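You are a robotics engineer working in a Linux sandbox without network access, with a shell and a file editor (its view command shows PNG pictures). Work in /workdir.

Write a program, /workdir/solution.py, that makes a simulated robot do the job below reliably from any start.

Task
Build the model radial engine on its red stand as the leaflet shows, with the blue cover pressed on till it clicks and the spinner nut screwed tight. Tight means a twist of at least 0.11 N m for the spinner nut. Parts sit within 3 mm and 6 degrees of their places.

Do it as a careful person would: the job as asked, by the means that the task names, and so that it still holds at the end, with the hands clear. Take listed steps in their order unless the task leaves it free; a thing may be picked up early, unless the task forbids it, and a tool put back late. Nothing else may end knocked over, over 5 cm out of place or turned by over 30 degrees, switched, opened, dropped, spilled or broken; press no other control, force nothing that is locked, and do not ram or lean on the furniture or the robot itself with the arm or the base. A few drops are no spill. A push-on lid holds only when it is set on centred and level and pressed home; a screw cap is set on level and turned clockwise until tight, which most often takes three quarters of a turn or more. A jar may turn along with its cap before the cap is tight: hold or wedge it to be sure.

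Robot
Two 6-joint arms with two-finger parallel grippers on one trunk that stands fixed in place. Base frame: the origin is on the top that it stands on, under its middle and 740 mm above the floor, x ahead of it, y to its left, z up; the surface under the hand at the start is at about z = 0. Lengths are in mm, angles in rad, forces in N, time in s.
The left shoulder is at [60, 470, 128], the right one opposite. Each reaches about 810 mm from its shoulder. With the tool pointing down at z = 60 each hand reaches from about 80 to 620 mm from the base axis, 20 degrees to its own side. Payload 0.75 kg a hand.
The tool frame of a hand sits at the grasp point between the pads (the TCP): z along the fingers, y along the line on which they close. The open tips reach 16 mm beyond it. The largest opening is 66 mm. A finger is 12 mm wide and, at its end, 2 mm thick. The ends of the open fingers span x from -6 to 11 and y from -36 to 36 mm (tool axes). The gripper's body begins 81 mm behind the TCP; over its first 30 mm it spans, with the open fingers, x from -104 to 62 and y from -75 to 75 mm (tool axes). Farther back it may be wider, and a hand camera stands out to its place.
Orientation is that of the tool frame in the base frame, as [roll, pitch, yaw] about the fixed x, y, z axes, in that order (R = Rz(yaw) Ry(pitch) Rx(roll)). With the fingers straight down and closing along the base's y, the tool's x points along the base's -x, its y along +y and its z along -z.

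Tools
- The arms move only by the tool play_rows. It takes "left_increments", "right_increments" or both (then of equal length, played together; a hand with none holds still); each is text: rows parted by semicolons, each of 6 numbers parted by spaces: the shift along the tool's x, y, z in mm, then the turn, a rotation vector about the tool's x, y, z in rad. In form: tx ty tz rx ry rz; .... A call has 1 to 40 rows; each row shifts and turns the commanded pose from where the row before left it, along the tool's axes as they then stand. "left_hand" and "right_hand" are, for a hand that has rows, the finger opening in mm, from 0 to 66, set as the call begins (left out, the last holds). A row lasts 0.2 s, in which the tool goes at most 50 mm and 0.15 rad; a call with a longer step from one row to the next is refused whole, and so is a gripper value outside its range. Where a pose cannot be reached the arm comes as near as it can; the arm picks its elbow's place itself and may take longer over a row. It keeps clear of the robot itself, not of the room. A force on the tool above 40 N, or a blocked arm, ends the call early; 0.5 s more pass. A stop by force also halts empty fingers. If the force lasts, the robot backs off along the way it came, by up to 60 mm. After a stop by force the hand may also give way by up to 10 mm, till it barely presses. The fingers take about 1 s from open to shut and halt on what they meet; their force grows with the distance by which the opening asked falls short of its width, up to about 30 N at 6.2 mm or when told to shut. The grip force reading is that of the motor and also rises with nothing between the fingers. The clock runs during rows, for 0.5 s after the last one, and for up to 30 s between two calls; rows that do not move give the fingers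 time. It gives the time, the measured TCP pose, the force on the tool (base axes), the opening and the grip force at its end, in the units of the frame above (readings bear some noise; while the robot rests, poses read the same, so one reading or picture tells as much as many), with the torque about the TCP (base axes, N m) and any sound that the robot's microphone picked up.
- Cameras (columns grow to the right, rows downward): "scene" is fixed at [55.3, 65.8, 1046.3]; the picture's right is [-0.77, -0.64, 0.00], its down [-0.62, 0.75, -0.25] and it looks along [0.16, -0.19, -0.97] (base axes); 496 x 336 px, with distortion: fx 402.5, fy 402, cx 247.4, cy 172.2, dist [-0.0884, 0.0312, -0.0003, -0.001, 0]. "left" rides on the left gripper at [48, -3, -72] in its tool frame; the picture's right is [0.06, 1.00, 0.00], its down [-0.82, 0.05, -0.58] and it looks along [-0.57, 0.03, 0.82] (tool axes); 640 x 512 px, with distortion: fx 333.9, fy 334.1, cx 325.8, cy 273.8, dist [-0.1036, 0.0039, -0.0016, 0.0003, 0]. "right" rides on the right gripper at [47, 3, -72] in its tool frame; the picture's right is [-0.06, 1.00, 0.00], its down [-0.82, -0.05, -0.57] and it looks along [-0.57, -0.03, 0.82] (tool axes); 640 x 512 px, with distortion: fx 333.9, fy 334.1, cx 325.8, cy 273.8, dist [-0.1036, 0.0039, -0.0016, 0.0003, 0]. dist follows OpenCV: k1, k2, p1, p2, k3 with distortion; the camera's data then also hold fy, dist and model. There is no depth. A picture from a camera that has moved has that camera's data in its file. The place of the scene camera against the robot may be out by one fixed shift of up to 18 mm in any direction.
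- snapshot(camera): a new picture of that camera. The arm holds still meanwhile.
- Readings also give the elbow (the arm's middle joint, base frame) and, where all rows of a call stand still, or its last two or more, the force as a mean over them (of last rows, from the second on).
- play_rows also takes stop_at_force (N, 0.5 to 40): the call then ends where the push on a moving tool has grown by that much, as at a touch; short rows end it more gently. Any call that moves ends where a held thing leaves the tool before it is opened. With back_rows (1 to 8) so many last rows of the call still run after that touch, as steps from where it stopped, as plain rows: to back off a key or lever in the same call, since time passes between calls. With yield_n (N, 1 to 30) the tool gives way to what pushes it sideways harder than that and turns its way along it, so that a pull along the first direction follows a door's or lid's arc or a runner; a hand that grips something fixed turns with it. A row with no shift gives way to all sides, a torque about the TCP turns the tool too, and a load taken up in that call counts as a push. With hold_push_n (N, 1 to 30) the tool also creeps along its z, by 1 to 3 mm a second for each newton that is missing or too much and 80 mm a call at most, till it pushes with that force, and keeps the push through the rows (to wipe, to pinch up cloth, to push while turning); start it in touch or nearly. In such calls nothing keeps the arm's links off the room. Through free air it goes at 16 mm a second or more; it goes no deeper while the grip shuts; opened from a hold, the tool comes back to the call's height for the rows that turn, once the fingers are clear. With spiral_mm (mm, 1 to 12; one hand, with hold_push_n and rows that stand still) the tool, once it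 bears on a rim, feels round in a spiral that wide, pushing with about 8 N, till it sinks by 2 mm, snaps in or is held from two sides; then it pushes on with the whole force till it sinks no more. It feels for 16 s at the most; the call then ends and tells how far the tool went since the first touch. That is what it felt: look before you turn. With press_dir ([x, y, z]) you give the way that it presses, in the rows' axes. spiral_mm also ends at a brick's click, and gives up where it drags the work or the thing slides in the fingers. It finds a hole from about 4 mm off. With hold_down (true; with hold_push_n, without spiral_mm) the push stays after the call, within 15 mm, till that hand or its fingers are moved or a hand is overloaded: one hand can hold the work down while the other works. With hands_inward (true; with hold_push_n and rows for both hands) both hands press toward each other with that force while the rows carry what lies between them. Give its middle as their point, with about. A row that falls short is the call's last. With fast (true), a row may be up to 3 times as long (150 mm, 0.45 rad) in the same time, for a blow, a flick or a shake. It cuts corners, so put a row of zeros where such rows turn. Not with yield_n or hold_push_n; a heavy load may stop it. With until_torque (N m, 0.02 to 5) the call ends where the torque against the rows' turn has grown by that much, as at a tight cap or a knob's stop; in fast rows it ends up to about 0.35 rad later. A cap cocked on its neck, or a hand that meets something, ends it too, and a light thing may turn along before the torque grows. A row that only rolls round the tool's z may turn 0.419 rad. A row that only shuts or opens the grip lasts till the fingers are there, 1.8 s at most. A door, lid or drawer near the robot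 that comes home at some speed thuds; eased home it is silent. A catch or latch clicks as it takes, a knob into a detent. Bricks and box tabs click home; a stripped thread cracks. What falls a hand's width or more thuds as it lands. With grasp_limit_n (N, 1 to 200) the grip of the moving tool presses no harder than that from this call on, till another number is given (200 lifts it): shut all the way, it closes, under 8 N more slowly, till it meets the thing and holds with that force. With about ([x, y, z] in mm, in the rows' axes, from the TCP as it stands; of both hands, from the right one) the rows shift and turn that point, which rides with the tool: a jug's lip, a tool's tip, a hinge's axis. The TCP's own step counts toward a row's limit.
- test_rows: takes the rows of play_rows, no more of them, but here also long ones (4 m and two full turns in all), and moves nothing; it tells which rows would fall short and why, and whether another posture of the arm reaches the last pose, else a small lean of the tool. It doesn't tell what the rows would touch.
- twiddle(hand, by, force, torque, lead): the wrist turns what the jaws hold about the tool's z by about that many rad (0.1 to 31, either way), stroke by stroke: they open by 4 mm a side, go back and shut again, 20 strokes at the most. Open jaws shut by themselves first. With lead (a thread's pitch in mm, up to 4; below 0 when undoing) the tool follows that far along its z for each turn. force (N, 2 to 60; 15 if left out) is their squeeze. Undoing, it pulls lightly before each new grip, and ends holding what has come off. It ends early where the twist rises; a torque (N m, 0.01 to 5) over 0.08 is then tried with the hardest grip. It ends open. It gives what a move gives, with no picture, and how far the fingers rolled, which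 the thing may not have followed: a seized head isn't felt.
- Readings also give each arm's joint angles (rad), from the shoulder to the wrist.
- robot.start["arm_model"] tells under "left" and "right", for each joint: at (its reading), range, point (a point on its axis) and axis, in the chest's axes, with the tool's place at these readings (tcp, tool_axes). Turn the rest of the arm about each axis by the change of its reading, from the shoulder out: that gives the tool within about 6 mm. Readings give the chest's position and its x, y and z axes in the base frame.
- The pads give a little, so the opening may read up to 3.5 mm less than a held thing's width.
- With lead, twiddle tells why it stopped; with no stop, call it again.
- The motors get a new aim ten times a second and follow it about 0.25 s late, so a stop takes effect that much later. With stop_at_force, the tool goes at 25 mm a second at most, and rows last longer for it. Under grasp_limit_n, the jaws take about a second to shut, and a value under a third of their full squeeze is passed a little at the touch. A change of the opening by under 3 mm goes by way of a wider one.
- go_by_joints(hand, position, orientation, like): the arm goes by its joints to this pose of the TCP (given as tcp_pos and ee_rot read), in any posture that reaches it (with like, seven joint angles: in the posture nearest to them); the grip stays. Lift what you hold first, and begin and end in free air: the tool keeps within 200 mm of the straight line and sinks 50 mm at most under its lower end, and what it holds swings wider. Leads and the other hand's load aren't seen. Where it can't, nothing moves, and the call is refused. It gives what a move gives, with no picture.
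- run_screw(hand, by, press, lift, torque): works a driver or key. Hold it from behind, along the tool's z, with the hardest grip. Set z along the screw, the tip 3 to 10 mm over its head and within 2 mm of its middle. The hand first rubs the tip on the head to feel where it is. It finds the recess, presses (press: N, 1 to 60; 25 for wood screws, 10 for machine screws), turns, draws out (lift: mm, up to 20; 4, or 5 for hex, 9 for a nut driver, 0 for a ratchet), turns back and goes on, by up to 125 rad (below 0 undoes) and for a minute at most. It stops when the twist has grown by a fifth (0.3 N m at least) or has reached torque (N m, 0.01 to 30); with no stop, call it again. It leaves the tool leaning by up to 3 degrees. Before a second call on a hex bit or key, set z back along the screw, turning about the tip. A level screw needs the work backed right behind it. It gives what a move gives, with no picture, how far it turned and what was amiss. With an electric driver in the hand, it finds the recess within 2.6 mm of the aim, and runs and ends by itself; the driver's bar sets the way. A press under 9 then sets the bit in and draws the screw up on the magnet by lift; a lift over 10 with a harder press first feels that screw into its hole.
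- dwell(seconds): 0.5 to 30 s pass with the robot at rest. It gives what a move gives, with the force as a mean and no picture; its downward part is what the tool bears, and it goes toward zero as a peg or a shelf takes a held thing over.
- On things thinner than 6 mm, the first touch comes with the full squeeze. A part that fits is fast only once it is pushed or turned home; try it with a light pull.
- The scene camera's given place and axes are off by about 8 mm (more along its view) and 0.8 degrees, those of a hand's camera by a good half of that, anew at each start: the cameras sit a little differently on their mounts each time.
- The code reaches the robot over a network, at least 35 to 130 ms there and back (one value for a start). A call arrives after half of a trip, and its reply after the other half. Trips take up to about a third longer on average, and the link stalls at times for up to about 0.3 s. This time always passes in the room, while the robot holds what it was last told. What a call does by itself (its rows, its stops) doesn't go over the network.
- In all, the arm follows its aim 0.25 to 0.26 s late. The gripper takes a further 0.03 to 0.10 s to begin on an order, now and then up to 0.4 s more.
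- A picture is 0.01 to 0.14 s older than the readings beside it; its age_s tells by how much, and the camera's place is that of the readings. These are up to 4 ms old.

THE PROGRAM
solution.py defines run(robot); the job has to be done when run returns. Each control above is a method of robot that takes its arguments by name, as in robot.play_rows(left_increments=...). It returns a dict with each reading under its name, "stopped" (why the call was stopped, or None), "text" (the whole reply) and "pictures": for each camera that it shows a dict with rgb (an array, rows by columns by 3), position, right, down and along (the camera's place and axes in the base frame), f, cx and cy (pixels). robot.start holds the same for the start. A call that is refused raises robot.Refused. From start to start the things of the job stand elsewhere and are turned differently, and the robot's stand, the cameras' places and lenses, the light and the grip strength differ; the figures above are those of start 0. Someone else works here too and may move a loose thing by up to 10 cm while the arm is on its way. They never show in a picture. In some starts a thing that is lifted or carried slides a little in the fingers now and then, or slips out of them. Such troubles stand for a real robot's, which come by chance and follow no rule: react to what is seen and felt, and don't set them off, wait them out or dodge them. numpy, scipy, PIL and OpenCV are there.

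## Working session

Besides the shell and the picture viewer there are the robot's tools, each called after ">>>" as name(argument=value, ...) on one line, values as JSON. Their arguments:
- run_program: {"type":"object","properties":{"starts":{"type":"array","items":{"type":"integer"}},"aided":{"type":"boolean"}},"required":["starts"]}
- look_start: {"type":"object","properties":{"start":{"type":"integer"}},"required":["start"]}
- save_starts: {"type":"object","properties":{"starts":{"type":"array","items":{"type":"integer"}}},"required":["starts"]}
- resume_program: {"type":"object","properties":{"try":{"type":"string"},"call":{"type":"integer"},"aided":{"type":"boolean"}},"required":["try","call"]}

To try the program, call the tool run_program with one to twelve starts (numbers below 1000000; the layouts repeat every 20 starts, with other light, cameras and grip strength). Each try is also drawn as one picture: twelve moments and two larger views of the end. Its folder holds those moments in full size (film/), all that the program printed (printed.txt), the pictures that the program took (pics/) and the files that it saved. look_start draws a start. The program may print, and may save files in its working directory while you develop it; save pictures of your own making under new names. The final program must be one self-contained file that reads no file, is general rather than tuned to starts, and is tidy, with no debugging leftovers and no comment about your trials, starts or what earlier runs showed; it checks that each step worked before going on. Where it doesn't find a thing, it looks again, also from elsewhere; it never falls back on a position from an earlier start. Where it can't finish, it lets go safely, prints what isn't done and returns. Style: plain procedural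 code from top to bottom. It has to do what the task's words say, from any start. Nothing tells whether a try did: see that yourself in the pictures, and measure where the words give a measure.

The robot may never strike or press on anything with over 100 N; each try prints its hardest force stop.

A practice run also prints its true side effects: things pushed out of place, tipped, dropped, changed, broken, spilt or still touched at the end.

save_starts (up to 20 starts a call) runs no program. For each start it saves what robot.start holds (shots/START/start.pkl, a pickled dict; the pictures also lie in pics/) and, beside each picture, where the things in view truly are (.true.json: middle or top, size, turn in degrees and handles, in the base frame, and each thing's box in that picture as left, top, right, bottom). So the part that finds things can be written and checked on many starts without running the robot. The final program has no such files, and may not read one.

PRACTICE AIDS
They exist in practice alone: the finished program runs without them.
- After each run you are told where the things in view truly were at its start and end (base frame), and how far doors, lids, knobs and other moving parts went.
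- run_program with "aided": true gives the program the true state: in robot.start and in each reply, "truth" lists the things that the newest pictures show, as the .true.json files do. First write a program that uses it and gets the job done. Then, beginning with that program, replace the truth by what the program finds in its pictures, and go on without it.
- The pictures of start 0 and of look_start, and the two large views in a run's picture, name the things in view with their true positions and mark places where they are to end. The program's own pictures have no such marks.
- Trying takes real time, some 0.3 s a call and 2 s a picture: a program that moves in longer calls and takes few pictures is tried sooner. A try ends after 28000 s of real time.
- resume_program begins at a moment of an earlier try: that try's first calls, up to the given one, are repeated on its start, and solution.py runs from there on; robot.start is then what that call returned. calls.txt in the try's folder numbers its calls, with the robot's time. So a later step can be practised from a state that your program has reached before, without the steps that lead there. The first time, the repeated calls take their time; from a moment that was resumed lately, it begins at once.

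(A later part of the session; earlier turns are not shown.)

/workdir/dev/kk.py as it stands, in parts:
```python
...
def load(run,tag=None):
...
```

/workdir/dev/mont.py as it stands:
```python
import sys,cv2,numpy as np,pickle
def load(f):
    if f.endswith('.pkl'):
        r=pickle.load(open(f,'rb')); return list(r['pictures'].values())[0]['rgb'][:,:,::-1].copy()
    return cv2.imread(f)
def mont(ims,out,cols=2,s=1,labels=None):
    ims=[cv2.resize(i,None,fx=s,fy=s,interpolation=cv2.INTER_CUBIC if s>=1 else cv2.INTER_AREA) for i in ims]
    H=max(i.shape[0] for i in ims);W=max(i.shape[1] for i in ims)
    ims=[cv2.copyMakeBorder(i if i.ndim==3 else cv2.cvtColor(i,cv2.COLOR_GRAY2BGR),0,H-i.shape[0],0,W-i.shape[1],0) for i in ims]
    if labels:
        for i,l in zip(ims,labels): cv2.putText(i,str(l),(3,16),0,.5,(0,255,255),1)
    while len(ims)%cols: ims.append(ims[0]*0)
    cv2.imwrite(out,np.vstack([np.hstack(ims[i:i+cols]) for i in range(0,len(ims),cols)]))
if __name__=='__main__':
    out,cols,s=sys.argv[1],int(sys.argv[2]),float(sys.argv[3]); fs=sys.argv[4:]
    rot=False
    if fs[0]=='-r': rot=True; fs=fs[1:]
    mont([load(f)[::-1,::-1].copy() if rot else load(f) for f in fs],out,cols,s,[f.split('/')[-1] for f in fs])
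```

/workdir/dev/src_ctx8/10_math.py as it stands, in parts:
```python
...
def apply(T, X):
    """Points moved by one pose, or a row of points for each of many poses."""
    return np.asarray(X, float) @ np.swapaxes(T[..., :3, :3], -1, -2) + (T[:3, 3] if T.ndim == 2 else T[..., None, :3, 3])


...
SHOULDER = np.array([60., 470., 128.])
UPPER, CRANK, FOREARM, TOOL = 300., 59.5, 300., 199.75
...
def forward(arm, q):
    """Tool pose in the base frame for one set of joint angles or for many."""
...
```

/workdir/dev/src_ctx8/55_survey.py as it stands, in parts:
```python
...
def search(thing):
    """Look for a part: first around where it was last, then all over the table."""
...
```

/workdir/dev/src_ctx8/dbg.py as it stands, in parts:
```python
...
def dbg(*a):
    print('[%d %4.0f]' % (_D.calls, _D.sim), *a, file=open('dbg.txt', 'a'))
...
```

```bash
cd /workdir; grep -h -E "   ON " runs/024_*/dbg.txt | awk '{print}' | cut -c1-140 | grep -E "housing|spacer|nut" ; for s in 107 109; do grep -B9 -A4 "TROUBLE the finned cylinder is not on" runs/024_start$s/dbg.txt | cut -c1-175; done
```

```text
[479  783]    ON gear housing (-0.7 0.6 3.2 | -0.0 0.5 0.1) 0.70 0.90 T:+1 +0 -3 z96 y-141 t0 E2 1 0
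[515  832]    ON gear housing (-1.5 0.6 3.5 | 0.7 3.2 0.2) 0.68 0.89 T:+2 -0 -4 z96 y-129 t0 E2 1 0
[556  890]    ON gear housing (-1.1 -0.2 3.0 | 0.1 1.8 -0.2) 0.64 0.89 T:+1 +1 -3 z96 y-39 t0 E2 1 0
[596  943]    ON gear housing (-0.4 -0.1 1.5 | -0.9 0.1 0.2) 0.60 0.82 T:+1 +0 -2 z96 y-69 t0 E2 1 0
[660 1046]    ON hub spacer (-0.2 -0.0 1.4 | -0.4 -1.7 0.2) 0.66 0.71 T:+1 +0 -2 z123 y134 t0 E2 1 0
[688 1091]    ON spinner nut (0.2 -0.3 0.1 | -1.2 -3.1 -0.7) 0.69 0.88 T:+1 +1 -1 z145 y-55 t0 E2 1 0
[396  642]    ON gear housing (-0.5 0.2 1.2 | -0.1 0.3 -0.8) 0.70 0.91 T:+0 -1 -2 z96 y135 t0 E0 0 0
[451  726]    ON hub spacer (-0.3 0.3 1.3 | 0.7 -2.2 0.2) 0.63 0.70 T:+0 +0 -3 z123 y-69 t1 E0 0 0
[479  765]    ON spinner nut (-0.0 -0.0 -0.6 | -0.1 0.0 -0.3) 0.65 0.86 T:-0 -0 -1 z145 y-71 t0 E0 0 0
[383  607]    ON gear housing (-1.8 -0.3 1.9 | -1.8 4.0 0.3) 0.65 0.90 T:-2 -0 -2 z96 y123 t0 E0 0 0
[448  697]    ON hub spacer (-0.4 0.0 2.6 | 0.3 -2.0 0.1) 0.67 0.70 T:+0 +0 -3 z123 y-117 t0 E0 0 0
[498  782]    ON spinner nut (-0.2 0.1 -0.3 | 0.2 0.3 -0.6) 0.64 0.90 T:-0 -0 -2 z145 y-104 t0 E0 0 0
[450  721]    ON gear housing (-0.2 0.1 1.1 | -0.0 -0.6 0.3) 0.74 0.74 T:+0 -0 -1 z96 y160 t0 E0 0 0
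[508  818]    ON hub spacer (-0.2 0.5 2.8 | -0.8 -0.8 0.5) 0.64 0.89 T:-1 +0 -3 z123 y21 t1 E0 0 0
[548  897]    ON hub spacer (-0.6 0.8 2.5 | 0.3 -0.7 0.0) 0.65 0.90 T:-1 +0 -3 z123 y-37 t1 E0 0 0
[576  939]    ON spinner nut (0.0 0.3 1.0 | -1.0 -2.2 -0.2) 0.66 0.87 T:-1 +0 -2 z145 y31 t0 E0 0 0
[421  679]    ON gear housing (-0.2 0.2 1.7 | -0.5 -0.0 -0.1) 0.58 0.92 T:-1 +0 -2 z96 y27 t0 E0 0 0
[489  791]    ON hub spacer (-0.3 -0.2 1.9 | -0.1 -2.0 0.1) 0.63 0.72 T:+0 -0 -3 z123 y164 t1 E0 0 0
[516  832]    ON spinner nut (-0.1 0.0 0.1 | 0.1 -2.3 -0.2) 0.71 0.93 T:-1 +0 -1 z145 y-115 t0 E0 0 0
[439  730]    ON gear housing (-0.4 0.3 2.4 | 0.1 -0.4 0.3) 0.64 0.89 T:+0 -1 -3 z96 y117 t0 E0 0 0
[501  824]    ON hub spacer (-0.6 0.0 1.6 | -1.7 -0.9 -0.4) 0.54 0.92 T:-1 +0 -3 z123 y-3 t1 E0 0 0
[534  870]    ON spinner nut (-0.4 0.9 0.6 | 0.2 -0.7 -0.0) 0.68 0.88 T:-1 +0 -2 z145 y29 t0 E0 0 0
[388  607]    ON gear housing (-0.2 -0.3 2.0 | 0.3 -0.1 0.6) 0.61 0.85 T:-1 -0 -2 z96 y156 t0 E0 0 0
[450  711]    ON hub spacer (-0.2 -0.2 1.9 | -1.0 0.0 -0.1) 0.61 0.92 T:-1 +1 -3 z123 y-18 t1 E0 0 0
[481  758]    ON spinner nut (0.3 -0.1 -0.5 | 0.0 -0.3 -0.8) 0.67 0.93 T:+0 +0 -1 z145 y-66 t0 E0 0 0
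[488  743]    ON gear housing (-1.3 -0.2 2.4 | -1.0 2.0 -1.1) 0.56 0.80 T:-1 +1 -3 z96 y28 t0 E0 0 0
[543  824]    ON hub spacer (-0.1 -0.2 2.5 | 0.5 -2.2 0.3) 0.63 0.70 T:-0 +0 -3 z123 y-124 t0 E0 0 0
[370  612]    ON gear housing (0.2 0.7 3.0 | 1.2 0.3 0.1) 0.78 0.92 T:-1 +0 -3 z96 y70 t0 E0 0 0
[440  658]    ON gear housing (-0.1 0.5 2.1 | 0.4 0.1 -0.0) 0.79 0.91 T:+0 +0 -2 z96 y59 t0 E1 0 0
[496  752]    ON hub spacer (-0.3 -0.3 2.1 | -0.0 -0.9 -0.2) 0.55 0.94 T:+0 +1 -3 z123 y-21 t0 E1 0 0
[526  798]    ON spinner nut (-0.1 0.2 -0.4 | 0.6 0.2 0.1) 0.64 0.87 T:+1 -1 -2 z145 y-67 t0 E1 0 0
[110  171]    by arm [-0.29  0.01 14.04]
[112  172]    in hand  (0.2 0.1 -0.4 | 1.4 1.1 -0.2) 0.53 0.91 [0.51 0.51] w 21.8 T:+1 -0 -1 z72 y0 t3 E0 0 0
[112  172]    engine (0.3 0.4 0.1 | -0.1 0.0 0.0) 0.48 156 grid [0.72 0.18 0.01 0.01 0.11 0.01]
[112  172]    gate 18.5 [-0.36 -0.03 13.81]
[113  174]    down [-0.22  0.26  5.42]
[118  180]    engine (0.3 0.0 -0.5 | -0.2 0.0 0.0) 0.55 208 grid [ 0.72  0.25 -0.11 -0.01  0.15  0.01]
[118  180]    ON finned cylinder (-0.2 0.1 4.0 | 2.6 3.9 -0.1) 0.62 0.93 T:+1 -0 -0 z63 y0 t4 E0 0 0
[120  182]    engine (0.3 -0.1 -0.6 | -0.2 0.1 0.0) 0.55 225 grid [ 0.62  0.46  0.23 -0.09  0.09 -0.09]
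[120  182]    place finned cylinder (53.7 0.3 60.8 | 2.8 3.7 -0.0) moved (-0.1 0.3 -0.6 | 0.9 1.8 0.3) 0.60 0.91 T:+0 -0 +0 z63 y0 t4 E0 0 0
[120  182] TROUBLE the finned cylinder is not on its seat
[120  182] MOVE left finned cylinder (53.7 0.3 60.8 | 2.8 3.7 -0.0) seat 0.3 grip (-4.9 1.9 10.8 | -10.0 -0.0 0.0)
[123  184]    engine (0.3 1.0 1.2 | 0.2 -0.1 -0.4) 0.54 261 grid [ 0.4   0.23  0.19 -0.01  0.1   0.01]
[123  184]    place finned cylinder (53.6 0.2 60.9 | 2.2 4.0 -0.1) moved (0.1 -0.3 -1.9 | -1.1 0.5 0.4) 0.61 0.93 T:+1 -0 +0 z63 y0 t4 E0 0 0
[125  188]    at grip [-0.39 -0.12  0.25]
[94  160]    by arm [-0.26  0.1  12.4 ]
[96  161]    in hand  (0.2 0.0 -0.2 | 1.5 0.6 -0.3) 0.53 0.88 [0.5  0.51] w 21.8 T:+1 -0 +0 z71 y0 t3 E1 0 0
[96  161]    engine (0.1 0.3 0.2 | 0.0 0.0 0.1) 0.50 141 grid [-0.09 -0.43 -0.47 -0.06  0.12 -0.11]
[96  161]    gate 18.5 [-0.22 -0.05 11.34]
[97  164]    down [0.61 0.11 4.38]
[102  169]    engine (0.1 -0.1 -0.6 | -0.2 0.1 0.2) 0.55 223 grid [-0.38 -0.22 -0.33 -0.03 -0.   -0.05]
[102  169]    ON finned cylinder (-0.0 -0.1 3.2 | 2.1 3.5 -0.2) 0.65 0.91 T:+1 -0 -0 z62 y0 t4 E1 0 0
[104  171]    engine (0.1 -0.1 -0.8 | -0.2 0.1 0.1) 0.53 274 grid [-0.35 -0.26 -0.39 -0.03  0.02 -0.04]
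[104  171]    place finned cylinder (53.4 0.2 60.4 | 2.3 4.0 -0.1) moved (-0.8 0.3 -0.3 | 1.0 3.3 0.1) 0.63 0.89 T:+1 -0 -0 z62 y0 t4 E1 0 0
[104  171] TROUBLE the finned cylinder is not on its seat
[104  171] MOVE left finned cylinder (53.4 0.2 60.4 | 2.3 4.0 -0.1) seat 0.3 grip (-4.9 1.9 10.8 | -10.0 -0.0 0.0)
[107  173]    engine (0.3 0.9 1.2 | 0.3 -0.1 -0.1) 0.53 292 grid [-0.36 -0.4  -0.55 -0.07  0.1  -0.1 ]
[107  173]    place finned cylinder (53.4 0.3 60.4 | 2.7 4.1 0.1) moved (0.1 -0.3 -2.3 | -0.1 0.3 0.3) 0.64 0.91 T:+1 -0 -0 z62 y0 t4 E1 0 0
[109  178]    at grip [-0.39  0.26  0.13]
```

```bash
cd /workdir; cat > /tmp/st.py <<'E'
import re,glob,sys,numpy as np
np.set_printoptions(precision=2,suppress=True,linewidth=200)
R={}
for f in sorted(glob.glob('/workdir/runs/%s*/dbg.txt'%sys.argv[1])):
    down=None
    for l in open(f):
        if '   down' in l: down=[float(v) for v in re.findall(r'-?\d+\.?\d*',l.split('down')[1])]
        m=re.search(r'ON (.*?) \((.*?)\) (\S+) (\S+)',l)
        if m: R.setdefault(m[1],[]).append(down+[float(v) for v in m[2].replace('|','').split()]+[float(m[3]),float(m[4])])
for k,v in R.items():
    v=np.array(v); print(k,len(v)); print('  mean',v.mean(0)); print('  sd  ',v.std(0)); print('  down z',np.sort(v[:,2])[[0,len(v)//2]],np.sort(v[:,2])[-6:]); print('  seen z',np.sort(v[:,5])[[0,len(v)//2]],np.sort(v[:,5])[-6:],'min match',v[:,9].min(),v[:,10].min())
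E
python3 /tmp/st.py 024; grep -h "   gate" runs/024_*/dbg.txt | sed 's/.*gate//; s/[][]/ /g' | awk '{ok=($4<$1-2.3 || $4<.9); n[$1]++; if(!ok)b[$1]++} END{for(k in n) print k,n[k],b[k]+0}' | sort -n
```

```text
exhaust ring 10
  mean [ 0.33  0.32 -0.17  0.13  0.36 -0.99  0.08  0.15 -0.06  0.66  0.79]
  sd   [0.42 0.34 0.78 0.2  0.14 0.26 0.16 0.12 0.86 0.05 0.01]
  down z [-1.19 -0.56] [-0.57 -0.56 -0.27  0.74  0.87  1.3 ]
  seen z [-1.6 -0.9] [-0.9 -0.9 -0.8 -0.8 -0.8 -0.7] min match 0.56 0.78
finned cylinder 72
  mean [ 0.01  0.12  1.68 -0.14 -0.07  0.48 -0.23  3.04 -0.08  0.64  0.9 ]
  sd   [0.3  0.3  1.15 0.18 0.18 0.99 1.05 0.48 0.19 0.03 0.04]
  down z [-0.04  1.4 ] [3.94 4.36 4.38 4.97 5.   5.42]
  seen z [-1.3  0.6] [1.6 1.7 1.8 2.7 3.2 4. ] min match 0.56 0.65
blue cover 10
  mean [-0.01 -0.43  0.05  0.49 -0.1   0.47 -0.07  0.06 -0.3   0.6   0.89]
  sd   [0.46 0.77 0.53 0.18 0.23 0.41 0.21 0.15 0.45 0.04 0.04]
  down z [-0.7   0.05] [0.04 0.05 0.06 0.09 0.55 1.3 ]
  seen z [0.1 0.4] [0.3 0.4 0.5 0.6 0.8 1.5] min match 0.51 0.82
ignition ring 10
  mean [ 0.31  0.29  1.01 -0.1  -0.01  0.24 -0.8  -0.11 -0.15  0.79  0.69]
  sd   [0.21 0.17 0.73 0.28 0.16 0.59 0.9  1.19 0.74 0.03 0.07]
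  down z [-0.09  0.99] [0.83 0.99 1.17 1.32 1.76 2.5 ]
  seen z [-0.7  0.6] [0.2 0.6 0.7 0.8 0.9 0.9] min match 0.75 0.62
gear housing 13
  mean [ 0.01 -0.06  1.94 -0.63  0.16  2.23 -0.12  0.86 -0.01  0.67  0.87]
  sd   [0.4  0.25 0.56 0.58 0.35 0.74 0.75 1.38 0.45 0.07 0.05]
  down z [0.96 1.97] [1.98 2.23 2.46 2.49 2.62 2.85]
  seen z [1.1 2.1] [2.4 2.4 3.  3.  3.2 3.5] min match 0.56 0.74
wooden propeller 9
  mean [ 0.13  0.11  0.31  0.06  0.04  0.28  1.19 -0.29  0.03  0.59  0.77]
  sd   [0.3  0.31 0.57 0.21 0.25 0.69 0.48 0.45 0.12 0.02 0.04]
  down z [-0.65  0.38] [0.11 0.38 0.46 0.71 0.8  1.34]
  seen z [-1.1  0.4] [0.3 0.4 0.4 0.5 1.1 1.2] min match 0.54 0.73
hub spacer 10
  mean [ 0.15  0.02  1.17 -0.32  0.07  2.06 -0.22 -1.34  0.07  0.62  0.81]
  sd   [0.21 0.33 0.54 0.16 0.34 0.5  0.72 0.73 0.25 0.04 0.1 ]
  down z [0.39 1.35] [1.11 1.35 1.6  1.65 1.66 2.02]
  seen z [1.3 2.1] [1.9 2.1 2.5 2.5 2.6 2.8] min match 0.54 0.7
spinner nut 8
  mean [ 0.11 -0.22  0.33 -0.04  0.14 -0.   -0.15 -1.01 -0.34  0.67  0.89]
  sd   [0.2  0.18 0.36 0.21 0.34 0.53 0.58 1.24 0.31 0.02 0.03]
  down z [-0.27  0.31] [0.11 0.26 0.31 0.7  0.73 0.79]
  seen z [-0.6  0.1] [-0.4 -0.3  0.1  0.1  0.6  1. ] min match 0.64 0.86
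2 21 13
6 10 0
12.6 10 0
16.2 10 0
18.5 73 1
19.8 13 0
28.2 9 0
39.4 11 1
48.3 14 0
67.9 10 0
```

```bash
cd /workdir; grep -E "MOVE|TROUBLE|   ON|place|STATE" runs/024_start105/dbg.txt | cut -c1-190 | sed -n 1,75p
```

```text
[45   81] STATE exhaust 0 cpu 11
[45   81] MOVE right exhaust ring (29.0 -196.3 17.3 | 0.0 0.0 -2.0) seat 0.4 grip (3.1 -58.2 14.8 | 10.0 -0.0 -0.0)
[49  101]    place exhaust ring (27.8 -196.5 17.0 | -0.2 0.2 147.0) moved (-1.1 -0.2 -0.3 | -0.2 0.2 -1.0) 0.72 0.93 T:+0 +1 +1 z23 y-90 t0 E0 0 0
[73  144]    ON exhaust ring (0.3 0.7 -1.6 | 0.5 0.2 -0.1) 0.56 0.81 T:-1 -0 +1 z38 y43 t0 E0 0 0
[73  144] STATE cylinder 0 cpu 16
[73  144] MOVE left finned cylinder (35.2 189.2 23.0 | 0.0 -0.0 45.3) seat 0.5 grip (-4.9 1.9 10.8 | -10.0 -0.0 0.0)
[77  154]    place finned cylinder (34.9 189.0 23.1 | 0.4 0.5 45.3) moved (-0.3 -0.2 0.1 | 0.4 0.5 -0.0) 0.66 0.89 T:+0 -1 -0 z25 y45 t0 E0 0 0
[101  187]    ON finned cylinder (-0.1 -0.1 0.7 | 1.0 2.9 -0.2) 0.63 0.92 T:-0 -0 -1 z59 y0 t2 E0 0 0
[101  187] STATE cylinder 1 cpu 20
[101  187] MOVE left finned cylinder (-43.1 183.0 23.0 | 0.0 -0.0 76.7) seat 0.1 grip (-3.4 0.0 10.5 | 0.0 8.0 0.0)
[104  193]    place finned cylinder (-42.9 183.0 23.4 | 0.4 -0.4 76.7) moved (0.2 -0.0 0.4 | 0.4 -0.4 -0.0) 0.64 0.93 T:-0 -1 -0 z25 y77 t0 E0 0 0
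[128  225]    ON finned cylinder (-0.0 -0.2 1.2 | 0.8 3.2 0.0) 0.63 0.94 T:-1 -1 -1 z59 y51 t2 E0 0 0
[128  225] STATE cylinder 6 cpu 24
[128  225] MOVE left finned cylinder (36.7 328.7 12.0 | 0.0 -0.0 96.8) seat 1.2 grip (-6.5 -2.0 11.2 | 9.9 -8.1 -1.4)
[131  230]    place finned cylinder (36.4 328.8 11.7 | 0.1 1.1 96.7) moved (-0.3 0.1 -0.3 | 0.1 1.1 -0.2) 0.62 0.76 T:-0 -1 +0 z14 y97 t0 E0 0 0
[153  264]    ON finned cylinder (-0.1 0.0 -0.8 | -0.1 3.0 -0.2) 0.66 0.84 T:+0 -1 -1 z59 y-51 t2 E0 0 0
[153  264] STATE cylinder 2 cpu 27
[153  264] MOVE left finned cylinder (139.3 261.5 12.0 | 0.0 -0.0 160.8) seat 1.2 grip (0.5 0.0 7.7 | 0.0 32.0 0.0)
[156  272]    place finned cylinder (139.4 261.8 12.4 | 1.1 0.1 160.7) moved (0.1 0.3 0.4 | 1.1 0.1 -0.1) 0.62 0.85 T:-1 -1 -0 z14 y161 t0 E0 0 0
[183  317]    ON finned cylinder (0.2 0.1 0.2 | -1.4 1.9 0.4) 0.58 0.89 T:-0 -0 -1 z59 y103 t2 E0 0 0
[183  317] STATE cylinder 5 cpu 31
[183  317] MOVE left finned cylinder (-197.1 264.6 12.0 | -0.0 0.0 -105.3) seat 2.2 grip (-4.9 -3.8 10.3 | 20.0 -0.0 -0.0)
[186  326]    place finned cylinder (-196.8 264.1 11.4 | -0.7 -0.2 -105.5) moved (0.3 -0.5 -0.6 | -0.7 -0.2 -0.2) 0.62 0.77 T:-0 -0 +1 z14 y-105 t0
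[209  360]    ON finned cylinder (-0.1 -0.1 -0.8 | -0.1 2.8 -0.3) 0.64 0.89 T:-0 -0 -1 z59 y-103 t2 E0 0 0
[209  360] STATE cylinder 3 cpu 34
[209  360] MOVE left finned cylinder (-204.0 154.7 12.0 | 0.0 -0.0 116.3) seat 0.8 grip (-3.4 1.8 10.3 | -9.9 8.1 -1.4)
[212  368]    place finned cylinder (-204.1 154.9 12.1 | 0.7 -0.3 116.3) moved (-0.1 0.2 0.1 | 0.7 -0.3 -0.1) 0.61 0.89 T:+0 -1 -0 z14 y116 t0 E0 0 0
[242  405]    ON finned cylinder (-0.2 -0.1 -0.7 | 0.1 3.7 0.0) 0.61 0.87 T:-0 -0 -1 z59 y154 t2 E0 0 0
[242  405] STATE cylinder 4 cpu 37
[242  405] MOVE left finned cylinder (-103.0 311.5 12.2 | 2.1 126.3 126.3) park (-50.0 150.0 23.0 | 0.0 0.0 -90.0) 4.3 grip (0.0 10.3 12.7 | -50.0 -0.0 -90.0)
[246  418]    place finned cylinder (-102.6 312.3 12.7 | 5.7 128.5 125.9) moved (0.4 0.8 0.5 | -1.1 2.6 -0.8) 0.56 0.80 T:+0 -1 -1 z12 y177 t90
[249  421] TROUBLE the fingers did not get round the finned cylinder
[250  423] MOVE left finned cylinder (-102.6 312.3 12.7 | 5.7 128.5 125.9) park (-50.0 150.0 23.0 | 0.0 0.0 -60.0) 4.4 grip (0.0 12.7 10.3 | -40.0 -0.0 90.0)
[254  433]    place finned cylinder (-102.6 312.5 13.2 | 6.2 127.3 125.8) moved (-0.0 0.1 0.4 | 0.5 -0.5 -0.9) 0.63 0.57 T:+0 -1 -1 z12 y177 t90
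[258  436] TROUBLE the fingers did not get round the finned cylinder
[258  436] MOVE left finned cylinder (-102.6 312.5 13.2 | 6.2 127.3 125.8) park (-50.0 150.0 23.0 | 0.0 0.0 -90.0) 5.3 grip (0.0 10.3 12.7 | -50.0 -0.0 -90.0)
[262  446]    place finned cylinder (-102.6 312.3 12.9 | 3.1 128.4 125.0) moved (-0.0 -0.2 -0.3 | -0.9 -1.2 1.6) 0.56 0.83 T:+0 -1 -1 z12 y177 t90
[265  450] TROUBLE the fingers did not get round the finned cylinder
[266  452] MOVE left finned cylinder (-102.6 312.3 12.9 | 3.1 128.4 125.0) park (-50.0 150.0 23.0 | 0.0 0.0 -60.0) 5.4 grip (0.0 12.7 10.3 | -40.0 -0.0 90.0)
[272  463] TROUBLE the left arm was stopped on its way
[272  463] MOVE left finned cylinder (-102.6 312.3 12.9 | 3.1 128.4 125.0) park (-50.0 150.0 23.0 | 0.0 0.0 -90.0) 6.4 grip (0.0 10.3 12.7 | -50.0 -0.0 -90.0)
[276  473]    place finned cylinder (-102.7 312.0 12.5 | 3.2 128.1 125.2) moved (-0.0 -0.3 -0.4 | 0.2 -0.1 -0.1) 0.56 0.82 T:+0 -1 -0 z12 y177 t90
[280  477] TROUBLE the fingers did not get round the finned cylinder
[281  479] MOVE left finned cylinder (-102.7 312.0 12.5 | 3.2 128.1 125.2) park (-50.0 150.0 23.0 | 0.0 0.0 -60.0) 6.4 grip (0.0 12.7 10.3 | -40.0 -0.0 90.0)
[287  490]    place finned cylinder (-102.7 312.6 12.9 | 5.3 126.5 126.7) moved (-0.0 0.6 0.4 | 1.4 0.9 -1.0) 0.63 0.58 T:+0 -2 -1 z12 y177 t90
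[291  494] TROUBLE the fingers did not get round the finned cylinder
[291  494] MOVE left finned cylinder (-102.7 312.6 12.9 | 5.3 126.5 126.7) park (-80.0 -90.0 23.0 | 0.0 0.0 90.0) 7.3 grip (0.0 12.3 10.7 | -46.7 -46.7 -80.9)
[295  504]    place finned cylinder (-102.5 311.5 11.5 | -9.6 -127.1 -124.0) moved (0.2 -1.1 -1.3 | -1.4 4.2 0.2) 0.51 0.84 T:+0 -0 +1 z12 y177 t90
[315  538]    place finned cylinder (-81.3 -89.1 23.2 | 1.5 -0.8 93.7) moved (-0.8 0.4 0.2 | 1.5 -0.9 3.6) 0.53 0.72 T:-2 +0 -0 z25 y84 t0 E0 0 0
[315  538] MOVE right finned cylinder (-81.3 -89.1 23.2 | 1.5 -0.8 93.7) seat 0.1 grip (-3.4 0.0 10.5 | 0.0 8.0 0.0)
[319  550]    place finned cylinder (-82.3 -88.4 22.2 | 4.2 -0.9 84.2) moved (-1.0 0.7 -0.9 | 2.8 0.4 -9.5) 0.63 0.90 T:-1 -0 +1 z25 y84 t0 E0 0 0
[342  584]    ON finned cylinder (-0.0 -0.2 0.6 | -0.6 2.7 -0.2) 0.66 0.88 T:-0 -0 -1 z59 y-154 t2 E0 0 0
[342  584] STATE cover 0 cpu 53
[342  584] MOVE right blue cover (-215.3 -155.1 0.0 | 0.0 0.0 2.1) seat 1.2 grip (3.1 0.0 25.5 | 0.0 -0.0 0.0)
[345  591]    place blue cover (-215.3 -155.1 0.6 | -0.3 0.2 58.9) moved (-0.0 -0.0 0.6 | -0.3 0.2 -3.1) 0.51 0.69 T:+0 +0 -0 z10 y98 t0 E0 0 0
[378  637]    ON blue cover (0.4 -0.0 0.3 | -0.0 0.0 -0.3) 0.61 0.91 T:-0 -0 -1 z77 y39 t0 E0 0 0
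[378  637] STATE ignition 0 cpu 58
[378  637] MOVE right ignition ring (-83.9 -232.3 17.3 | -0.0 0.0 -1.1) seat 0.8 grip (3.1 0.0 17.6 | 0.0 -0.0 0.0)
[381  643]    place ignition ring (-84.4 -232.4 17.9 | -0.8 1.4 -15.3) moved (-0.5 -0.1 0.7 | -0.8 1.4 0.9) 0.57 0.96 T:+0 +0 +0 z23 y-90 t0 E0 0 0
[406  680]    ON ignition ring (-0.3 -0.3 -0.7 | 0.3 0.3 0.5) 0.75 0.66 T:+0 -1 -1 z78 y-75 t0 E0 0 0
[406  680] STATE housing 0 cpu 62
[406  680] MOVE right gear housing (-207.4 -300.7 0.0 | -0.0 -0.0 9.1) seat 0.8 grip (3.1 0.0 17.5 | 0.0 -0.0 0.0)
[409  687]    place gear housing (-206.9 -300.6 0.5 | -1.2 -0.7 -64.6) moved (0.5 0.1 0.5 | -1.2 -0.7 1.3) 0.68 0.88 T:-0 +0 -1 z9 y66 t0
[439  730]    ON gear housing (-0.4 0.3 2.4 | 0.1 -0.4 0.3) 0.64 0.89 T:+0 -1 -3 z96 y117 t0 E0 0 0
[439  730] STATE propeller 0 cpu 67
[439  730] MOVE right wooden propeller (-142.2 48.3 18.0 | -0.0 0.0 90.0) seat 0.0 grip (3.1 0.0 18.5 | 0.0 -0.0 0.0)
[442  736]    place wooden propeller (-142.4 48.1 18.3 | -0.0 0.6 90.0) moved (-0.2 -0.2 0.4 | -0.0 0.6 0.0) 0.64 0.80 T:+0 -0 -0 z24 y-90 t0 E0 0 0
[474  782]    ON wooden propeller (0.1 0.4 0.4 | 1.7 -0.3 -0.0) 0.59 0.83 T:-0 -0 -1 z113 y90 t0 E0 0 0
[474  782] STATE spacer 0 cpu 70
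[474  782] MOVE right hub spacer (-150.1 -128.1 18.1 | -0.0 -0.0 16.6) seat 0.5 grip (5.8 0.0 17.5 | 0.0 10.0 0.0)
[477  790]    place hub spacer (-150.0 -128.0 18.4 | -0.4 -0.6 92.4) moved (0.1 0.1 0.3 | -0.4 -0.6 0.8) 0.48 0.98 T:+0 -0 -0 z22 y-90 t0 E0 0 0
[501  824]    ON hub spacer (-0.6 0.0 1.6 | -1.7 -0.9 -0.4) 0.54 0.92 T:-1 +0 -3 z123 y-3 t1 E0 0 0
[501  824] STATE nut 0 cpu 74
[501  824] MOVE right spinner nut (-150.2 -184.2 17.4 | 0.0 0.0 -0.3) seat 0.1 grip (5.8 0.0 17.6 | 0.0 10.0 0.0)
[504  830]    place spinner nut (-150.2 -184.0 18.4 | 1.4 -0.3 91.8) moved (-0.1 0.2 0.9 | 1.4 -0.3 2.2) 0.70 0.95 T:+0 +0 -0 z30 y-90 t0 E0 0 0
```

```bash
cd /workdir; grep -E "reply" runs/024_start105/dbg.txt | grep -v heard | head -3 | cut -c1-600; cat > /tmp/g.py <<'E'
import pickle
log,aims=pickle.load(open('/workdir/runs/024_start105/log.pkl','rb'))
arm=Bag(shoulder=SHOULDER)
for c,t,name,ctl,tag,q,f,w,s in log:
    if name=='left' and c in (243,246,247,248,249,255,256,257,258,264,265,268,270,272,279,280,290,291,296,297,298):
        T=forward(arm,q); wr=apply(T,[0,0,-TOOL]); print(c,ctl,q,'tcp',T[:3,3].round(),'wrist',(wr-[60,470,0]).round(),'x',T[:3,0],'z',T[:3,2])
E
./py /tmp/g.py; grep -rn "test_rows" --include=*.py dev | head -5; grep -l test_rows runs/*/calls.txt | head
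```

```text
[248  420]    reply play_rows None {'left hand out of reach, approached as far as the arm can': "row 2 (row 2: the arm would meet the robot's body; short by 3.0 mm and 0.0 rad)"}
[249  421]    reply play_rows None {'left hand out of reach, approached as far as the arm can': "row 1 (row 1: the arm would meet the robot's body; short by 20.0 mm and 0.035 rad)"}
[255  434]    reply play_rows None {'left hand out of reach, approached as far as the arm can': "row 1 (row 1: the arm would meet the robot's body; short by 7.0 mm and 0.017 rad)"}Traceback (most recent call last):
  File "/tmp/g.py", line 3, in <module>
    arm=Bag(shoulder=SHOULDER)
        ^^^
NameError: name 'Bag' is not defined
```

```bash
cd /workdir; cat py; sed -i '1i exec(open("/workdir/dev/kk.py").read())' /tmp/g.py; ./py /tmp/g.py; grep -n "test_rows" -r dev/*.py runs/00*/solution.py 2>/dev/null | head
```

```text
#!/bin/bash
cd /workdir/dev; PYTHONPATH=/workdir/dev:$PYTHONPATH OMP_NUM_THREADS=1 OPENBLAS_NUM_THREADS=1 exec python3 "$@"
243 play_rows [-0.12 -0.2   2.54 -0.71  1.05 -0.57] tcp [240. 335.  62.] wrist [212. -25. 226.] x [-0.58 -0.62  0.53] z [-0.16 -0.55 -0.82]
247 play_rows [-0.02 -0.2   2.71 -0.9   0.95 -0.91] tcp [220. 339.  38.] wrist [177.  -4. 191.] x [ 0.01 -0.77  0.64] z [-0.09 -0.64 -0.77]
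248 play_rows [-0.04 -0.18  2.71 -0.91  0.94 -0.89] tcp [219. 337.  35.] wrist [177.  -6. 188.] x [-0.   -0.77  0.64] z [-0.09 -0.63 -0.77]
249 play_rows [-0.04 -0.18  2.71 -0.91  0.94 -0.89] tcp [219. 337.  35.] wrist [177.  -6. 188.] x [-0.   -0.77  0.64] z [-0.09 -0.63 -0.77]
255 play_rows [ 0.19 -0.11  2.71 -0.93  1.14  2.46] tcp [218. 353.  49.] wrist [179.  35. 177.] x [-0.02  0.65 -0.76] z [-0.1  -0.76 -0.64]
256 play_rows [ 0.17 -0.1   2.71 -0.95  1.12  2.47] tcp [219. 350.  46.] wrist [180.  31. 174.] x [-0.02  0.65 -0.76] z [-0.1  -0.76 -0.64]
257 play_rows [ 0.17 -0.09  2.71 -0.94  1.12  2.47] tcp [218. 349.  45.] wrist [180.  31. 173.] x [-0.02  0.65 -0.76] z [-0.11 -0.76 -0.64]
258 play_rows [ 0.17 -0.09  2.71 -0.94  1.12  2.47] tcp [218. 349.  45.] wrist [180.  31. 173.] x [-0.02  0.65 -0.76] z [-0.11 -0.76 -0.64]
264 play_rows [-0.02 -0.21  2.73 -0.92  0.94 -0.87] tcp [216. 339.  36.] wrist [170.  -3. 189.] x [-0.   -0.77  0.64] z [-0.07 -0.64 -0.76]
265 play_rows [-0.02 -0.21  2.73 -0.92  0.94 -0.87] tcp [216. 339.  36.] wrist [170.  -3. 189.] x [-0.   -0.77  0.64] z [-0.07 -0.64 -0.76]
268 play_rows [ 0.21 -0.17  2.73 -0.95  1.13  2.5 ] tcp [220. 355.  54.] wrist [169.  37. 184.] x [ 0.02  0.65 -0.76] z [-0.04 -0.76 -0.65]
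270 play_rows [ 0.21 -0.17  2.73 -0.95  1.13  2.5 ] tcp [220. 355.  54.] wrist [169.  37. 184.] x [ 0.03  0.65 -0.76] z [-0.04 -0.76 -0.65]
272 play_rows [ 0.21 -0.17  2.73 -0.95  1.12  2.5 ] tcp [221. 355.  54.] wrist [169.  37. 184.] x [ 0.03  0.65 -0.76] z [-0.04 -0.76 -0.65]
279 play_rows [-0.02 -0.21  2.74 -0.95  0.93 -0.86] tcp [218. 336.  38.] wrist [169.  -4. 189.] x [-0.   -0.76  0.65] z [-0.05 -0.65 -0.76]
280 play_rows [-0.03 -0.21  2.73 -0.95  0.93 -0.87] tcp [218. 335.  38.] wrist [169.  -5. 189.] x [-0.   -0.76  0.65] z [-0.06 -0.65 -0.76]
290 play_rows [ 0.21 -0.12  2.72 -0.96  1.13  2.51] tcp [220. 352.  48.] wrist [173.  36. 175.] x [-0.01  0.63 -0.77] z [-0.07 -0.77 -0.63]
291 play_rows [ 0.21 -0.12  2.72 -0.97  1.12  2.51] tcp [220. 352.  48.] wrist [173.  36. 175.] x [-0.01  0.63 -0.77] z [-0.07 -0.77 -0.63]
296 play_rows [-0.2  -0.22  2.63 -0.71  0.91 -1.25] tcp [223. 332.  40.] wrist [189. -38. 211.] x [ 0.01 -0.87  0.5 ] z [-0.13 -0.5  -0.86]
297 go_by_joints [-0.2  -0.22  2.63 -0.69  0.91 -1.27] tcp [222. 334.  38.] wrist [189. -39. 211.] x [ 0.02 -0.87  0.49] z [-0.14 -0.49 -0.86]
298 play_rows [-0.26 -0.15  2.66 -0.79  0.81 -1.2 ] tcp [218. 321.  22.] wrist [185. -49. 193.] x [ 0.01 -0.87  0.5 ] z [-0.14 -0.5  -0.86]
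```

```bash
cd /workdir; cat > /tmp/g.py <<'E'
exec(open("/workdir/dev/kk.py").read())
import re
arm=Bag(shoulder=SHOULDER*[0,0,1])
for d in sorted(glob.glob('/workdir/runs/0[12]*_start*')):
    if not os.path.exists(d+'/log.pkl') or not os.path.exists(d+'/dbg.txt'): continue
    try: log,aims=pickle.load(open(d+'/log.pkl','rb'))
    except: continue
    bad={int(re.match(r'\[(\d+)',l)[1]) for l in open(d+'/dbg.txt') if "robot's body" in l}
    last=None
    for c,t,name,ctl,tag,q,f,w,s in log:
        if q[2]>2.64 and (last is None or np.abs(q-last).max()>.06):
            last=q
            T=forward(arm,q*[0,1,1,1,1,1]); wr=apply(T,[0,0,-TOOL]); print(d[-12:],c,'BAD' if c in bad else '   ',q,'wrist',wr.round(),'tcp',T[:3,3].round())
E
./py /tmp/g.py | head -70
```

```text
/011_start22 98     [ 0.34 -0.28  2.65  0.81  0.83  0.49] wrist [182.   0. 217.] tcp [203. 107.  49.]
/011_start25 31 BAD [-1.32 -0.58  2.78  0.71  0.79  2.22] wrist [129.   0. 236.] tcp [180.  93.  67.]
/011_start35 17     [-1.42 -0.78  2.65  0.64  1.24  0.93] wrist [118.   0. 294.] tcp [136. 112. 130.]
/011_start35 43 BAD [-1.69 -0.63  2.73  0.64  1.21  0.57] wrist [130.   0. 254.] tcp [116. 112.  89.]
/011_start36 83     [ 0.91 -0.37  2.65 -0.57  0.49 -1.36] wrist [174.   0. 234.] tcp [258. -50.  60.]
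024_start100 442     [ 0.49 -0.55  2.66  0.25  0.91 -1.26] wrist [151.   0. 260.] tcp [176.  38.  66.]
024_start100 445     [ 0.56 -0.53  2.72  0.22  0.78 -1.21] wrist [144.   0. 241.] tcp [178.  31.  47.]
024_start100 446     [ 0.59 -0.42  2.75  0.27  0.65 -1.23] wrist [149.   0. 219.] tcp [183.  32.  25.]
024_start100 448     [ 0.58 -0.51  2.75  0.25  0.7  -1.22] wrist [140.   0. 232.] tcp [181.  31.  39.]
024_start100 449     [ 0.6  -0.55  2.69  0.21  0.83 -1.16] wrist [148.   0. 254.] tcp [183.  31.  60.]
024_start105 188     [-1.59 -0.26  2.67  0.57  0.7  -0.2 ] wrist [182.   0. 210.] tcp [203.  70.  24.]
024_start105 190     [-1.59 -0.33  2.67  0.54  0.74 -0.16] wrist [176.   0. 223.] tcp [201.  69.  37.]
024_start105 244     [ 0.03 -0.3   2.72 -0.83  0.99 -0.94] wrist [166.   0. 206.] tcp [ 153. -124.   50.]
024_start105 247     [-0.02 -0.2   2.71 -0.9   0.95 -0.91] wrist [177.   0. 191.] tcp [ 163. -127.   38.]
024_start105 250     [ 0.11 -0.29  2.66 -0.76  1.11 -0.96] wrist [180.   0. 217.] tcp [ 149. -123.   63.]
024_start105 252     [ 0.19 -0.11  2.71 -0.93  1.14  2.46] wrist [182.   0. 177.] tcp [ 133. -145.   49.]
024_start105 260     [ 0.04 -0.25  2.68 -0.81  1.04 -0.94] wrist [180.   0. 205.] tcp [ 156. -125.   51.]
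024_start105 263     [-0.01 -0.21  2.73 -0.92  0.95 -0.87] wrist [171.   0. 190.] tcp [ 158. -129.   37.]
024_start105 266     [ 0.13 -0.32  2.67 -0.76  1.13 -0.96] wrist [175.   0. 221.] tcp [ 144. -124.   67.]
024_start105 268 BAD [ 0.21 -0.17  2.73 -0.95  1.13  2.5 ] wrist [173.   0. 184.] tcp [ 132. -147.   54.]
024_start105 274     [ 0.06 -0.26  2.71 -0.84  1.02 -0.9 ] wrist [172.   0. 203.] tcp [ 151. -127.   50.]
024_start105 277     [-0.01 -0.21  2.73 -0.92  0.94 -0.87] wrist [170.   0. 190.] tcp [ 159. -128.   37.]
024_start105 281     [ 0.14 -0.33  2.68 -0.78  1.12 -0.94] wrist [172.   0. 219.] tcp [ 143. -127.   67.]
024_start105 283 BAD [ 0.2  -0.17  2.73 -0.95  1.12  2.49] wrist [172.   0. 184.] tcp [ 133. -147.   54.]
024_start105 293     [-0.19 -0.35  2.65 -0.63  0.94 -1.31] wrist [178.   0. 232.] tcp [180. -95.  56.]
024_start105 298     [-0.26 -0.15  2.66 -0.79  0.81 -1.2 ] wrist [192.   0. 193.] tcp [ 191. -103.   22.]
024_start105 301     [-0.26 -0.24  2.66 -0.74  0.84 -1.27] wrist [185.   0. 209.] tcp [ 191. -101.   37.]
024_start105 411     [ 1.22 -0.31  2.66  0.04  0.82  2.36] wrist [179.   0. 220.] tcp [173.   5.  21.]
024_start105 414     [ 1.21 -0.38  2.66  0.03  0.88  2.37] wrist [173.   0. 234.] tcp [170.   4.  34.]
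024_start107 283     [-0.8  -0.33  2.65  0.01  0.79  0.06] wrist [179.   0. 227.] tcp [185.   2.  27.]
024_start107 288     [-0.8  -0.43  2.65  0.02  0.85  0.05] wrist [169.   0. 244.] tcp [183.   3.  44.]
024_start108 79     [-0.62 -0.28  2.64  0.01  0.85 -0.16] wrist [185.   0. 220.] tcp [171.   1.  21.]
024_start108 81     [-0.63 -0.36  2.64  0.01  0.9  -0.16] wrist [178.   0. 234.] tcp [170.   1.  34.]
024_start109 289     [-0.87 -0.3   2.66  0.19  0.87  0.95] wrist [180.   0. 220.] tcp [164.  29.  23.]
024_start109 291     [-0.87 -0.38  2.66  0.18  0.92  0.96] wrist [172.   0. 235.] tcp [163.  29.  37.]
```

```bash
cd /workdir; cat > /tmp/em.py <<'E'
import re,glob,sys
for f in sorted(glob.glob('/workdir/runs/%s*/dbg.txt'%sys.argv[1])):
    last=(0,0,0); st=''; out=[]
    for l in open(f):
        if 'STATE' in l: st=l.split('STATE')[1].split('cpu')[0].strip()
        m=re.search(r' E(-?\d+) (-?\d+) (-?\d+)',l)
        if m:
            e=tuple(map(int,m.groups()))
            if e!=last: out.append('%s@%s %s'%(st,l.split()[0][1:],e)); last=e
    print(f.split('/')[-2],'; '.join(out))
E
python3 /tmp/em.py 024; awk -F'[][ ]+' '$2>=534' runs/024_start105/dbg.txt | grep -v -E "lined|centred" | cut -c1-175 | head -80
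```

```text
024_start100 exhaust 0@56 (1, 0, 0); housing 0@479 (2, 1, 0); wrench@777 (2, 0, 0)
024_start101 
024_start102 
024_start103 
024_start104 
024_start105 wrench@599 (1, -1, -1); wrench@613 (3, -4, -5)
024_start106 wrench@553 (-2, 0, -1); straighten@627 (-2, 0, -2)
024_start107 nut 0@608 (0, -1, 0); nut 0@681 (1, -1, 0)
024_start108 
024_start109 exhaust 0@55 (1, 0, 0); cylinder 0@114 (0, 0, 0); cylinder 3@284 (1, 0, 0)
[534  870]    engine (0.9 0.0 0.8 | -0.1 -0.3 -0.0) 0.57 863 grid [ 0.6  -0.01  0.12  0.04  0.13  0.01]
[534  870]    ON spinner nut (-0.4 0.9 0.6 | 0.2 -0.7 -0.0) 0.68 0.88 T:-1 +0 -2 z145 y29 t0 E0 0 0
[534  870] STATE tighten cpu 78
[537  876]    engine (0.1 -0.1 0.6 | -0.0 0.1 -0.0) 0.59 767 grid [ 0.04  0.35  0.49  0.06  0.06 -0.02]
[537  876]    nut (-0.1 -0.4 134.3 | 0.9 0.3 -150.2) 0.54 0.84 T:-0 +1 -2 z145 y29 t0 E0 0 0
[547  886]    engine (-0.0 0.0 0.7 | 0.0 0.1 0.0) 0.58 661 grid [ 0.01  0.4   0.16  0.04  0.01 -0.01]
[547  886]    nut (0.1 0.1 133.3 | 0.6 -0.1 -0.2) 0.60 0.91 T:-0 +0 -1 z145 y29 t0 E0 0 0
[551  896]    stroke 132.51428571428573 [  0.28   0.24 136.14] 25.4 6.9 0.05
[558  908]    stroke 131.72857142857143 [  0.4   -1.08 136.29] 25.4 6.0 0.08
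[571  925]    stroke 130.94285714285715 [  0.11   0.35 133.29] 25.3 5.8 0.07
[576  936]    stroke 130.15714285714287 [  0.62  -1.2  132.6 ] 25.4 6.7 0.09
[583  949]    stroke 129.37142857142857 [  0.41  -0.56 130.38] 25.3 7.8 0.09
[588  960]    stroke 128.5857142857143 [  0.75  -0.76 131.49] 25.3 6.4 0.12
[596  974]    stroke 127.8 [  0.84   0.23 130.1 ] 25.4 6.7 0.11
[597  975] STATE wrench cpu 79
[599  976]    engine (0.8 -0.1 0.4 | 0.2 0.1 -0.9) 0.51 700 grid [ 0.68  0.15  0.41  0.1   0.11 -0.05]
[599  976]    nut (0.1 0.5 129.2 | -0.4 -0.0 0.0) 0.60 0.90 T:-0 -1 -2 z140 y-121 t0 E1 -1 -1
[605  986]    stroke 128.38291393283663 [  1.68  -0.92 130.12] 25.4 6.9 0.15
[610  996]    stroke 127.80000000000001 [  3.    -3.79 131.2 ] 25.4 3.4 0.09
[611  997] STATE wrench cpu 80
[613  998]    WIDE (2.1 -1.1 -1.0 | -0.0 -0.0 -2.1) (3.1 -4.2 -0.2 | 0.0 0.1 -5.2) 0.31 0.51
[613  998]    engine (3.1 -4.2 -0.2 | 0.0 0.1 -5.2) 0.51 656 grid [0.94 0.74 0.26 0.02 0.21 0.01]
[613  998]    nut (0.4 0.4 128.8 | 0.1 -1.0 0.1) 0.53 0.88 T:-1 -0 -2 z139 y12 t0 E3 -4 -5
[620 1008]    twist 0.23 0.35 [  3.54  -3.87 132.06] 25.0 33.2 lag [  0.63  -8.53   7.29   0.89  -6.2  -20.79]
[621 1009]    twist 0.17 0.27 [  3.56  -3.89 131.87] 25.0 32.7 lag [  1.32  -7.79   6.57  -0.97  -5.54 -17.16]
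[622 1010]    twist 0.19 0.26 [  3.55  -3.79 131.57] 25.0 32.7 lag [  1.36  -7.11   6.38  -0.82  -5.73 -22.08]
[623 1011]    twist 0.13 0.2 [  3.56  -3.8  131.48] 25.0 33.0 lag [  1.72  -7.18   6.8   -1.78  -6.11 -15.75]
[624 1012]    twist 0.17 0.25 [  3.54  -3.84 131.26] 24.8 33.0 lag [  1.65  -4.44   2.6   -1.56  -2.19 -18.56]
[625 1013]    twist 0.15 0.24 [  3.55  -3.94 131.17] 24.6 33.0 lag [  1.82  -4.58   3.15  -2.27  -2.26 -16.39]
[628 1017] STATE straighten cpu 81
[631 1020]    engine (3.5 -3.9 -0.4 | 0.0 0.0 -5.4) 0.55 768 grid [-0.02  0.49  0.05  0.04  0.01  0.08]
[631 1020]    propeller (-0.2 -0.3 108.7 | -1.0 -1.3 -90.6) 0.68 0.76 T:-0 +0 -1 z113 y84 t1 E3 -4 -5
[633 1024] END cpu 81
```

```bash
cd /workdir; for s in 100 101 102 103 104 106 109; do echo == $s; grep -E "   nut |stroke|twist|STATE (straighten)|propeller \(" runs/024_start$s/dbg.txt | grep -v -E "MOVE|place|ON" | awk '/ nut /{printf "\nNUT %s %s %s %s ", $6,$(NF-5),$(NF-4),$(NF-2)$(NF-1)$NF} /stroke/{printf "s%s ", $NF} /twist/{printf "%s ", $4} /propeller/{printf "\nPROP %s", $0} END{print ""}' | cut -c1-220; done
```

```text
== 100

NUT 134.9 z145 y-55 E210 
NUT 133.6 z145 y-55 E210 s0.08 s0.04 s0.07 s0.04 s0.03 s-0.02 s0.03 
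NUT 128.9 z140 y153 E210 s0.07 s0.13 
NUT 128.7 z139 y-109 E200 0.13 0.09 0.13 0.13 0.26 0.23 
PROP [794 1250]    propeller (-0.1 0.1 109.0 | -0.9 0.4 90.1) 0.65 0.79 T:+2 +0 -1 z113 y90 t1 E2 0 0
== 101

NUT 134.1 z145 y-71 E000 
NUT 132.4 z145 y-71 E000 s0.03 s0.03 s0.09 s0.11 s0.08 s0.03 s0.1 
NUT 127.0 z140 y126 E000 0.01 -0.01 0.02 0.01 0.03 -0.02 0.01 0.02 0.02 -0.01 -0.00 0.00 0.00 0.02 
NUT 126.7 z140 y26 E000 -0.02 0.03 -0.01 -0.01 -0.00 -0.01 0.00 -0.01 -0.02 0.01 -0.02 -0.01 -0.00 -0.02 
NUT 126.9 z139 y-70 E000 -0.02 0.01 0.00 0.02 0.01 0.06 0.12 0.12 0.12 0.16 0.15 0.14 
PROP [612  951]    propeller (0.1 0.2 107.5 | -0.8 -0.7 -89.9) 0.63 0.81 T:-0 -0 -1 z113 y-90 t1 E0 0 0
== 102

NUT 135.3 z145 y-104 E000 
NUT 134.0 z145 y-104 E000 s0.03 s0.06 s0.01 s0.02 s0.08 s0.09 s0.08 
NUT 127.6 z140 y104 E000 -0.01 -0.00 -0.00 -0.00 0.00 0.01 -0.03 -0.00 -0.02 0.04 0.02 -0.01 -0.03 0.02 
NUT 128.0 z140 y8 E000 0.00 -0.00 0.00 0.01 0.01 0.04 0.01 0.05 0.02 0.03 0.04 -0.01 0.06 0.11 0.16 0.15 0.14 0.19 0.16 
PROP [608  942]    propeller (0.2 -0.0 107.8 | -0.3 -0.7 -90.1) 0.64 0.81 T:-0 -0 +0 z113 y-90 t0 E0 0 0
== 103

NUT 134.7 z145 y31 E000 
NUT 133.9 z145 y31 E000 s0.09 s0.11 s0.06 s0.03 s0.05 s0.12 s0.09 
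NUT 129.4 z140 y-126 E000 s0.09 s0.07 
NUT 128.0 z139 y34 E000 0.12 0.12 0.16 0.14 0.18 0.12 
PROP [675 1089]    propeller (0.0 -0.3 108.2 | 0.8 0.6 90.3) 0.66 0.80 T:-0 -1 -1 z113 y90 t1 E0 0 0
== 104

NUT 134.5 z145 y-115 E000 
NUT 133.6 z145 y-115 E000 s0.04 s0.06 s0.03 s0.04 s0.04 s0.08 s0.05 
NUT 128.5 z140 y95 E000 0.01 0.02 0.04 0.01 0.00 0.02 0.02 0.01 -0.08 0.02 -0.02 -0.02 -0.01 -0.02 
NUT 127.1 z140 y-1 E000 0.01 0.02 0.01 -0.00 0.05 -0.02 0.01 0.02 0.01 -0.01 -0.03 -0.01 0.01 -0.05 
NUT 127.1 z140 y-97 E000 0.01 0.00 0.05 0.02 0.04 0.04 0.01 0.07 0.10 0.07 0.13 0.05 0.06 0.11 0.07 0.15 0.14 0.14 0.15 0.12 0.10 
PROP [667 1026]    propeller (-0.4 0.2 107.9 | -0.1 0.3 89.9) 0.66 0.81 T:+0 -1 -1 z113 y-90 t1 E0 0 0
== 106

NUT 134.9 z145 y-66 E000 
NUT 134.1 z145 y-66 E000 s0.03 s0.09 s0.05 s0.05 s0.05 s0.1 s0.09 
NUT 127.8 z140 y130 E-20-1 -0.03 -0.02 -0.02 -0.01 -0.01 0.01 -0.02 -0.03 -0.02 0.00 -0.00 0.00 0.02 0.01 
NUT 127.9 z140 y33 E-20-1 0.03 0.00 0.01 -0.02 -0.02 0.00 0.02 -0.01 -0.00 0.01 0.03 0.01 0.00 -0.01 
NUT 127.4 z139 y-63 E-20-1 -0.01 -0.02 0.02 0.06 0.10 0.12 0.12 0.13 0.15 0.16 
PROP [627  949]    propeller (0.4 0.2 108.3 | -0.8 -1.5 -90.3) 0.65 0.83 T:-1 +0 -1 z113 y88 t1 E-2 0 -2
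== 109

NUT 134.7 z145 y-67 E100 
NUT 134.0 z145 y-67 E100 s0.05 s0.06 s0.06 s0.05 s0.06 s0.08 s0.05 
NUT 127.5 z140 y126 E100 0.03 -0.01 -0.00 -0.01 -0.01 0.03 0.02 -0.00 -0.02 0.02 0.00 0.01 0.01 -0.00 
NUT 128.2 z140 y31 E100 0.03 0.02 -0.02 0.01 0.02 -0.01 0.00 0.00 0.02 -0.01 0.01 0.06 0.11 0.12 0.14 0.15 0.17 0.14 
PROP [653  971]    propeller (0.2 0.2 109.1 | -0.2 1.5 89.8) 0.67 0.82 T:+0 +0 -2 z113 y90 t1 E1 0 0
```

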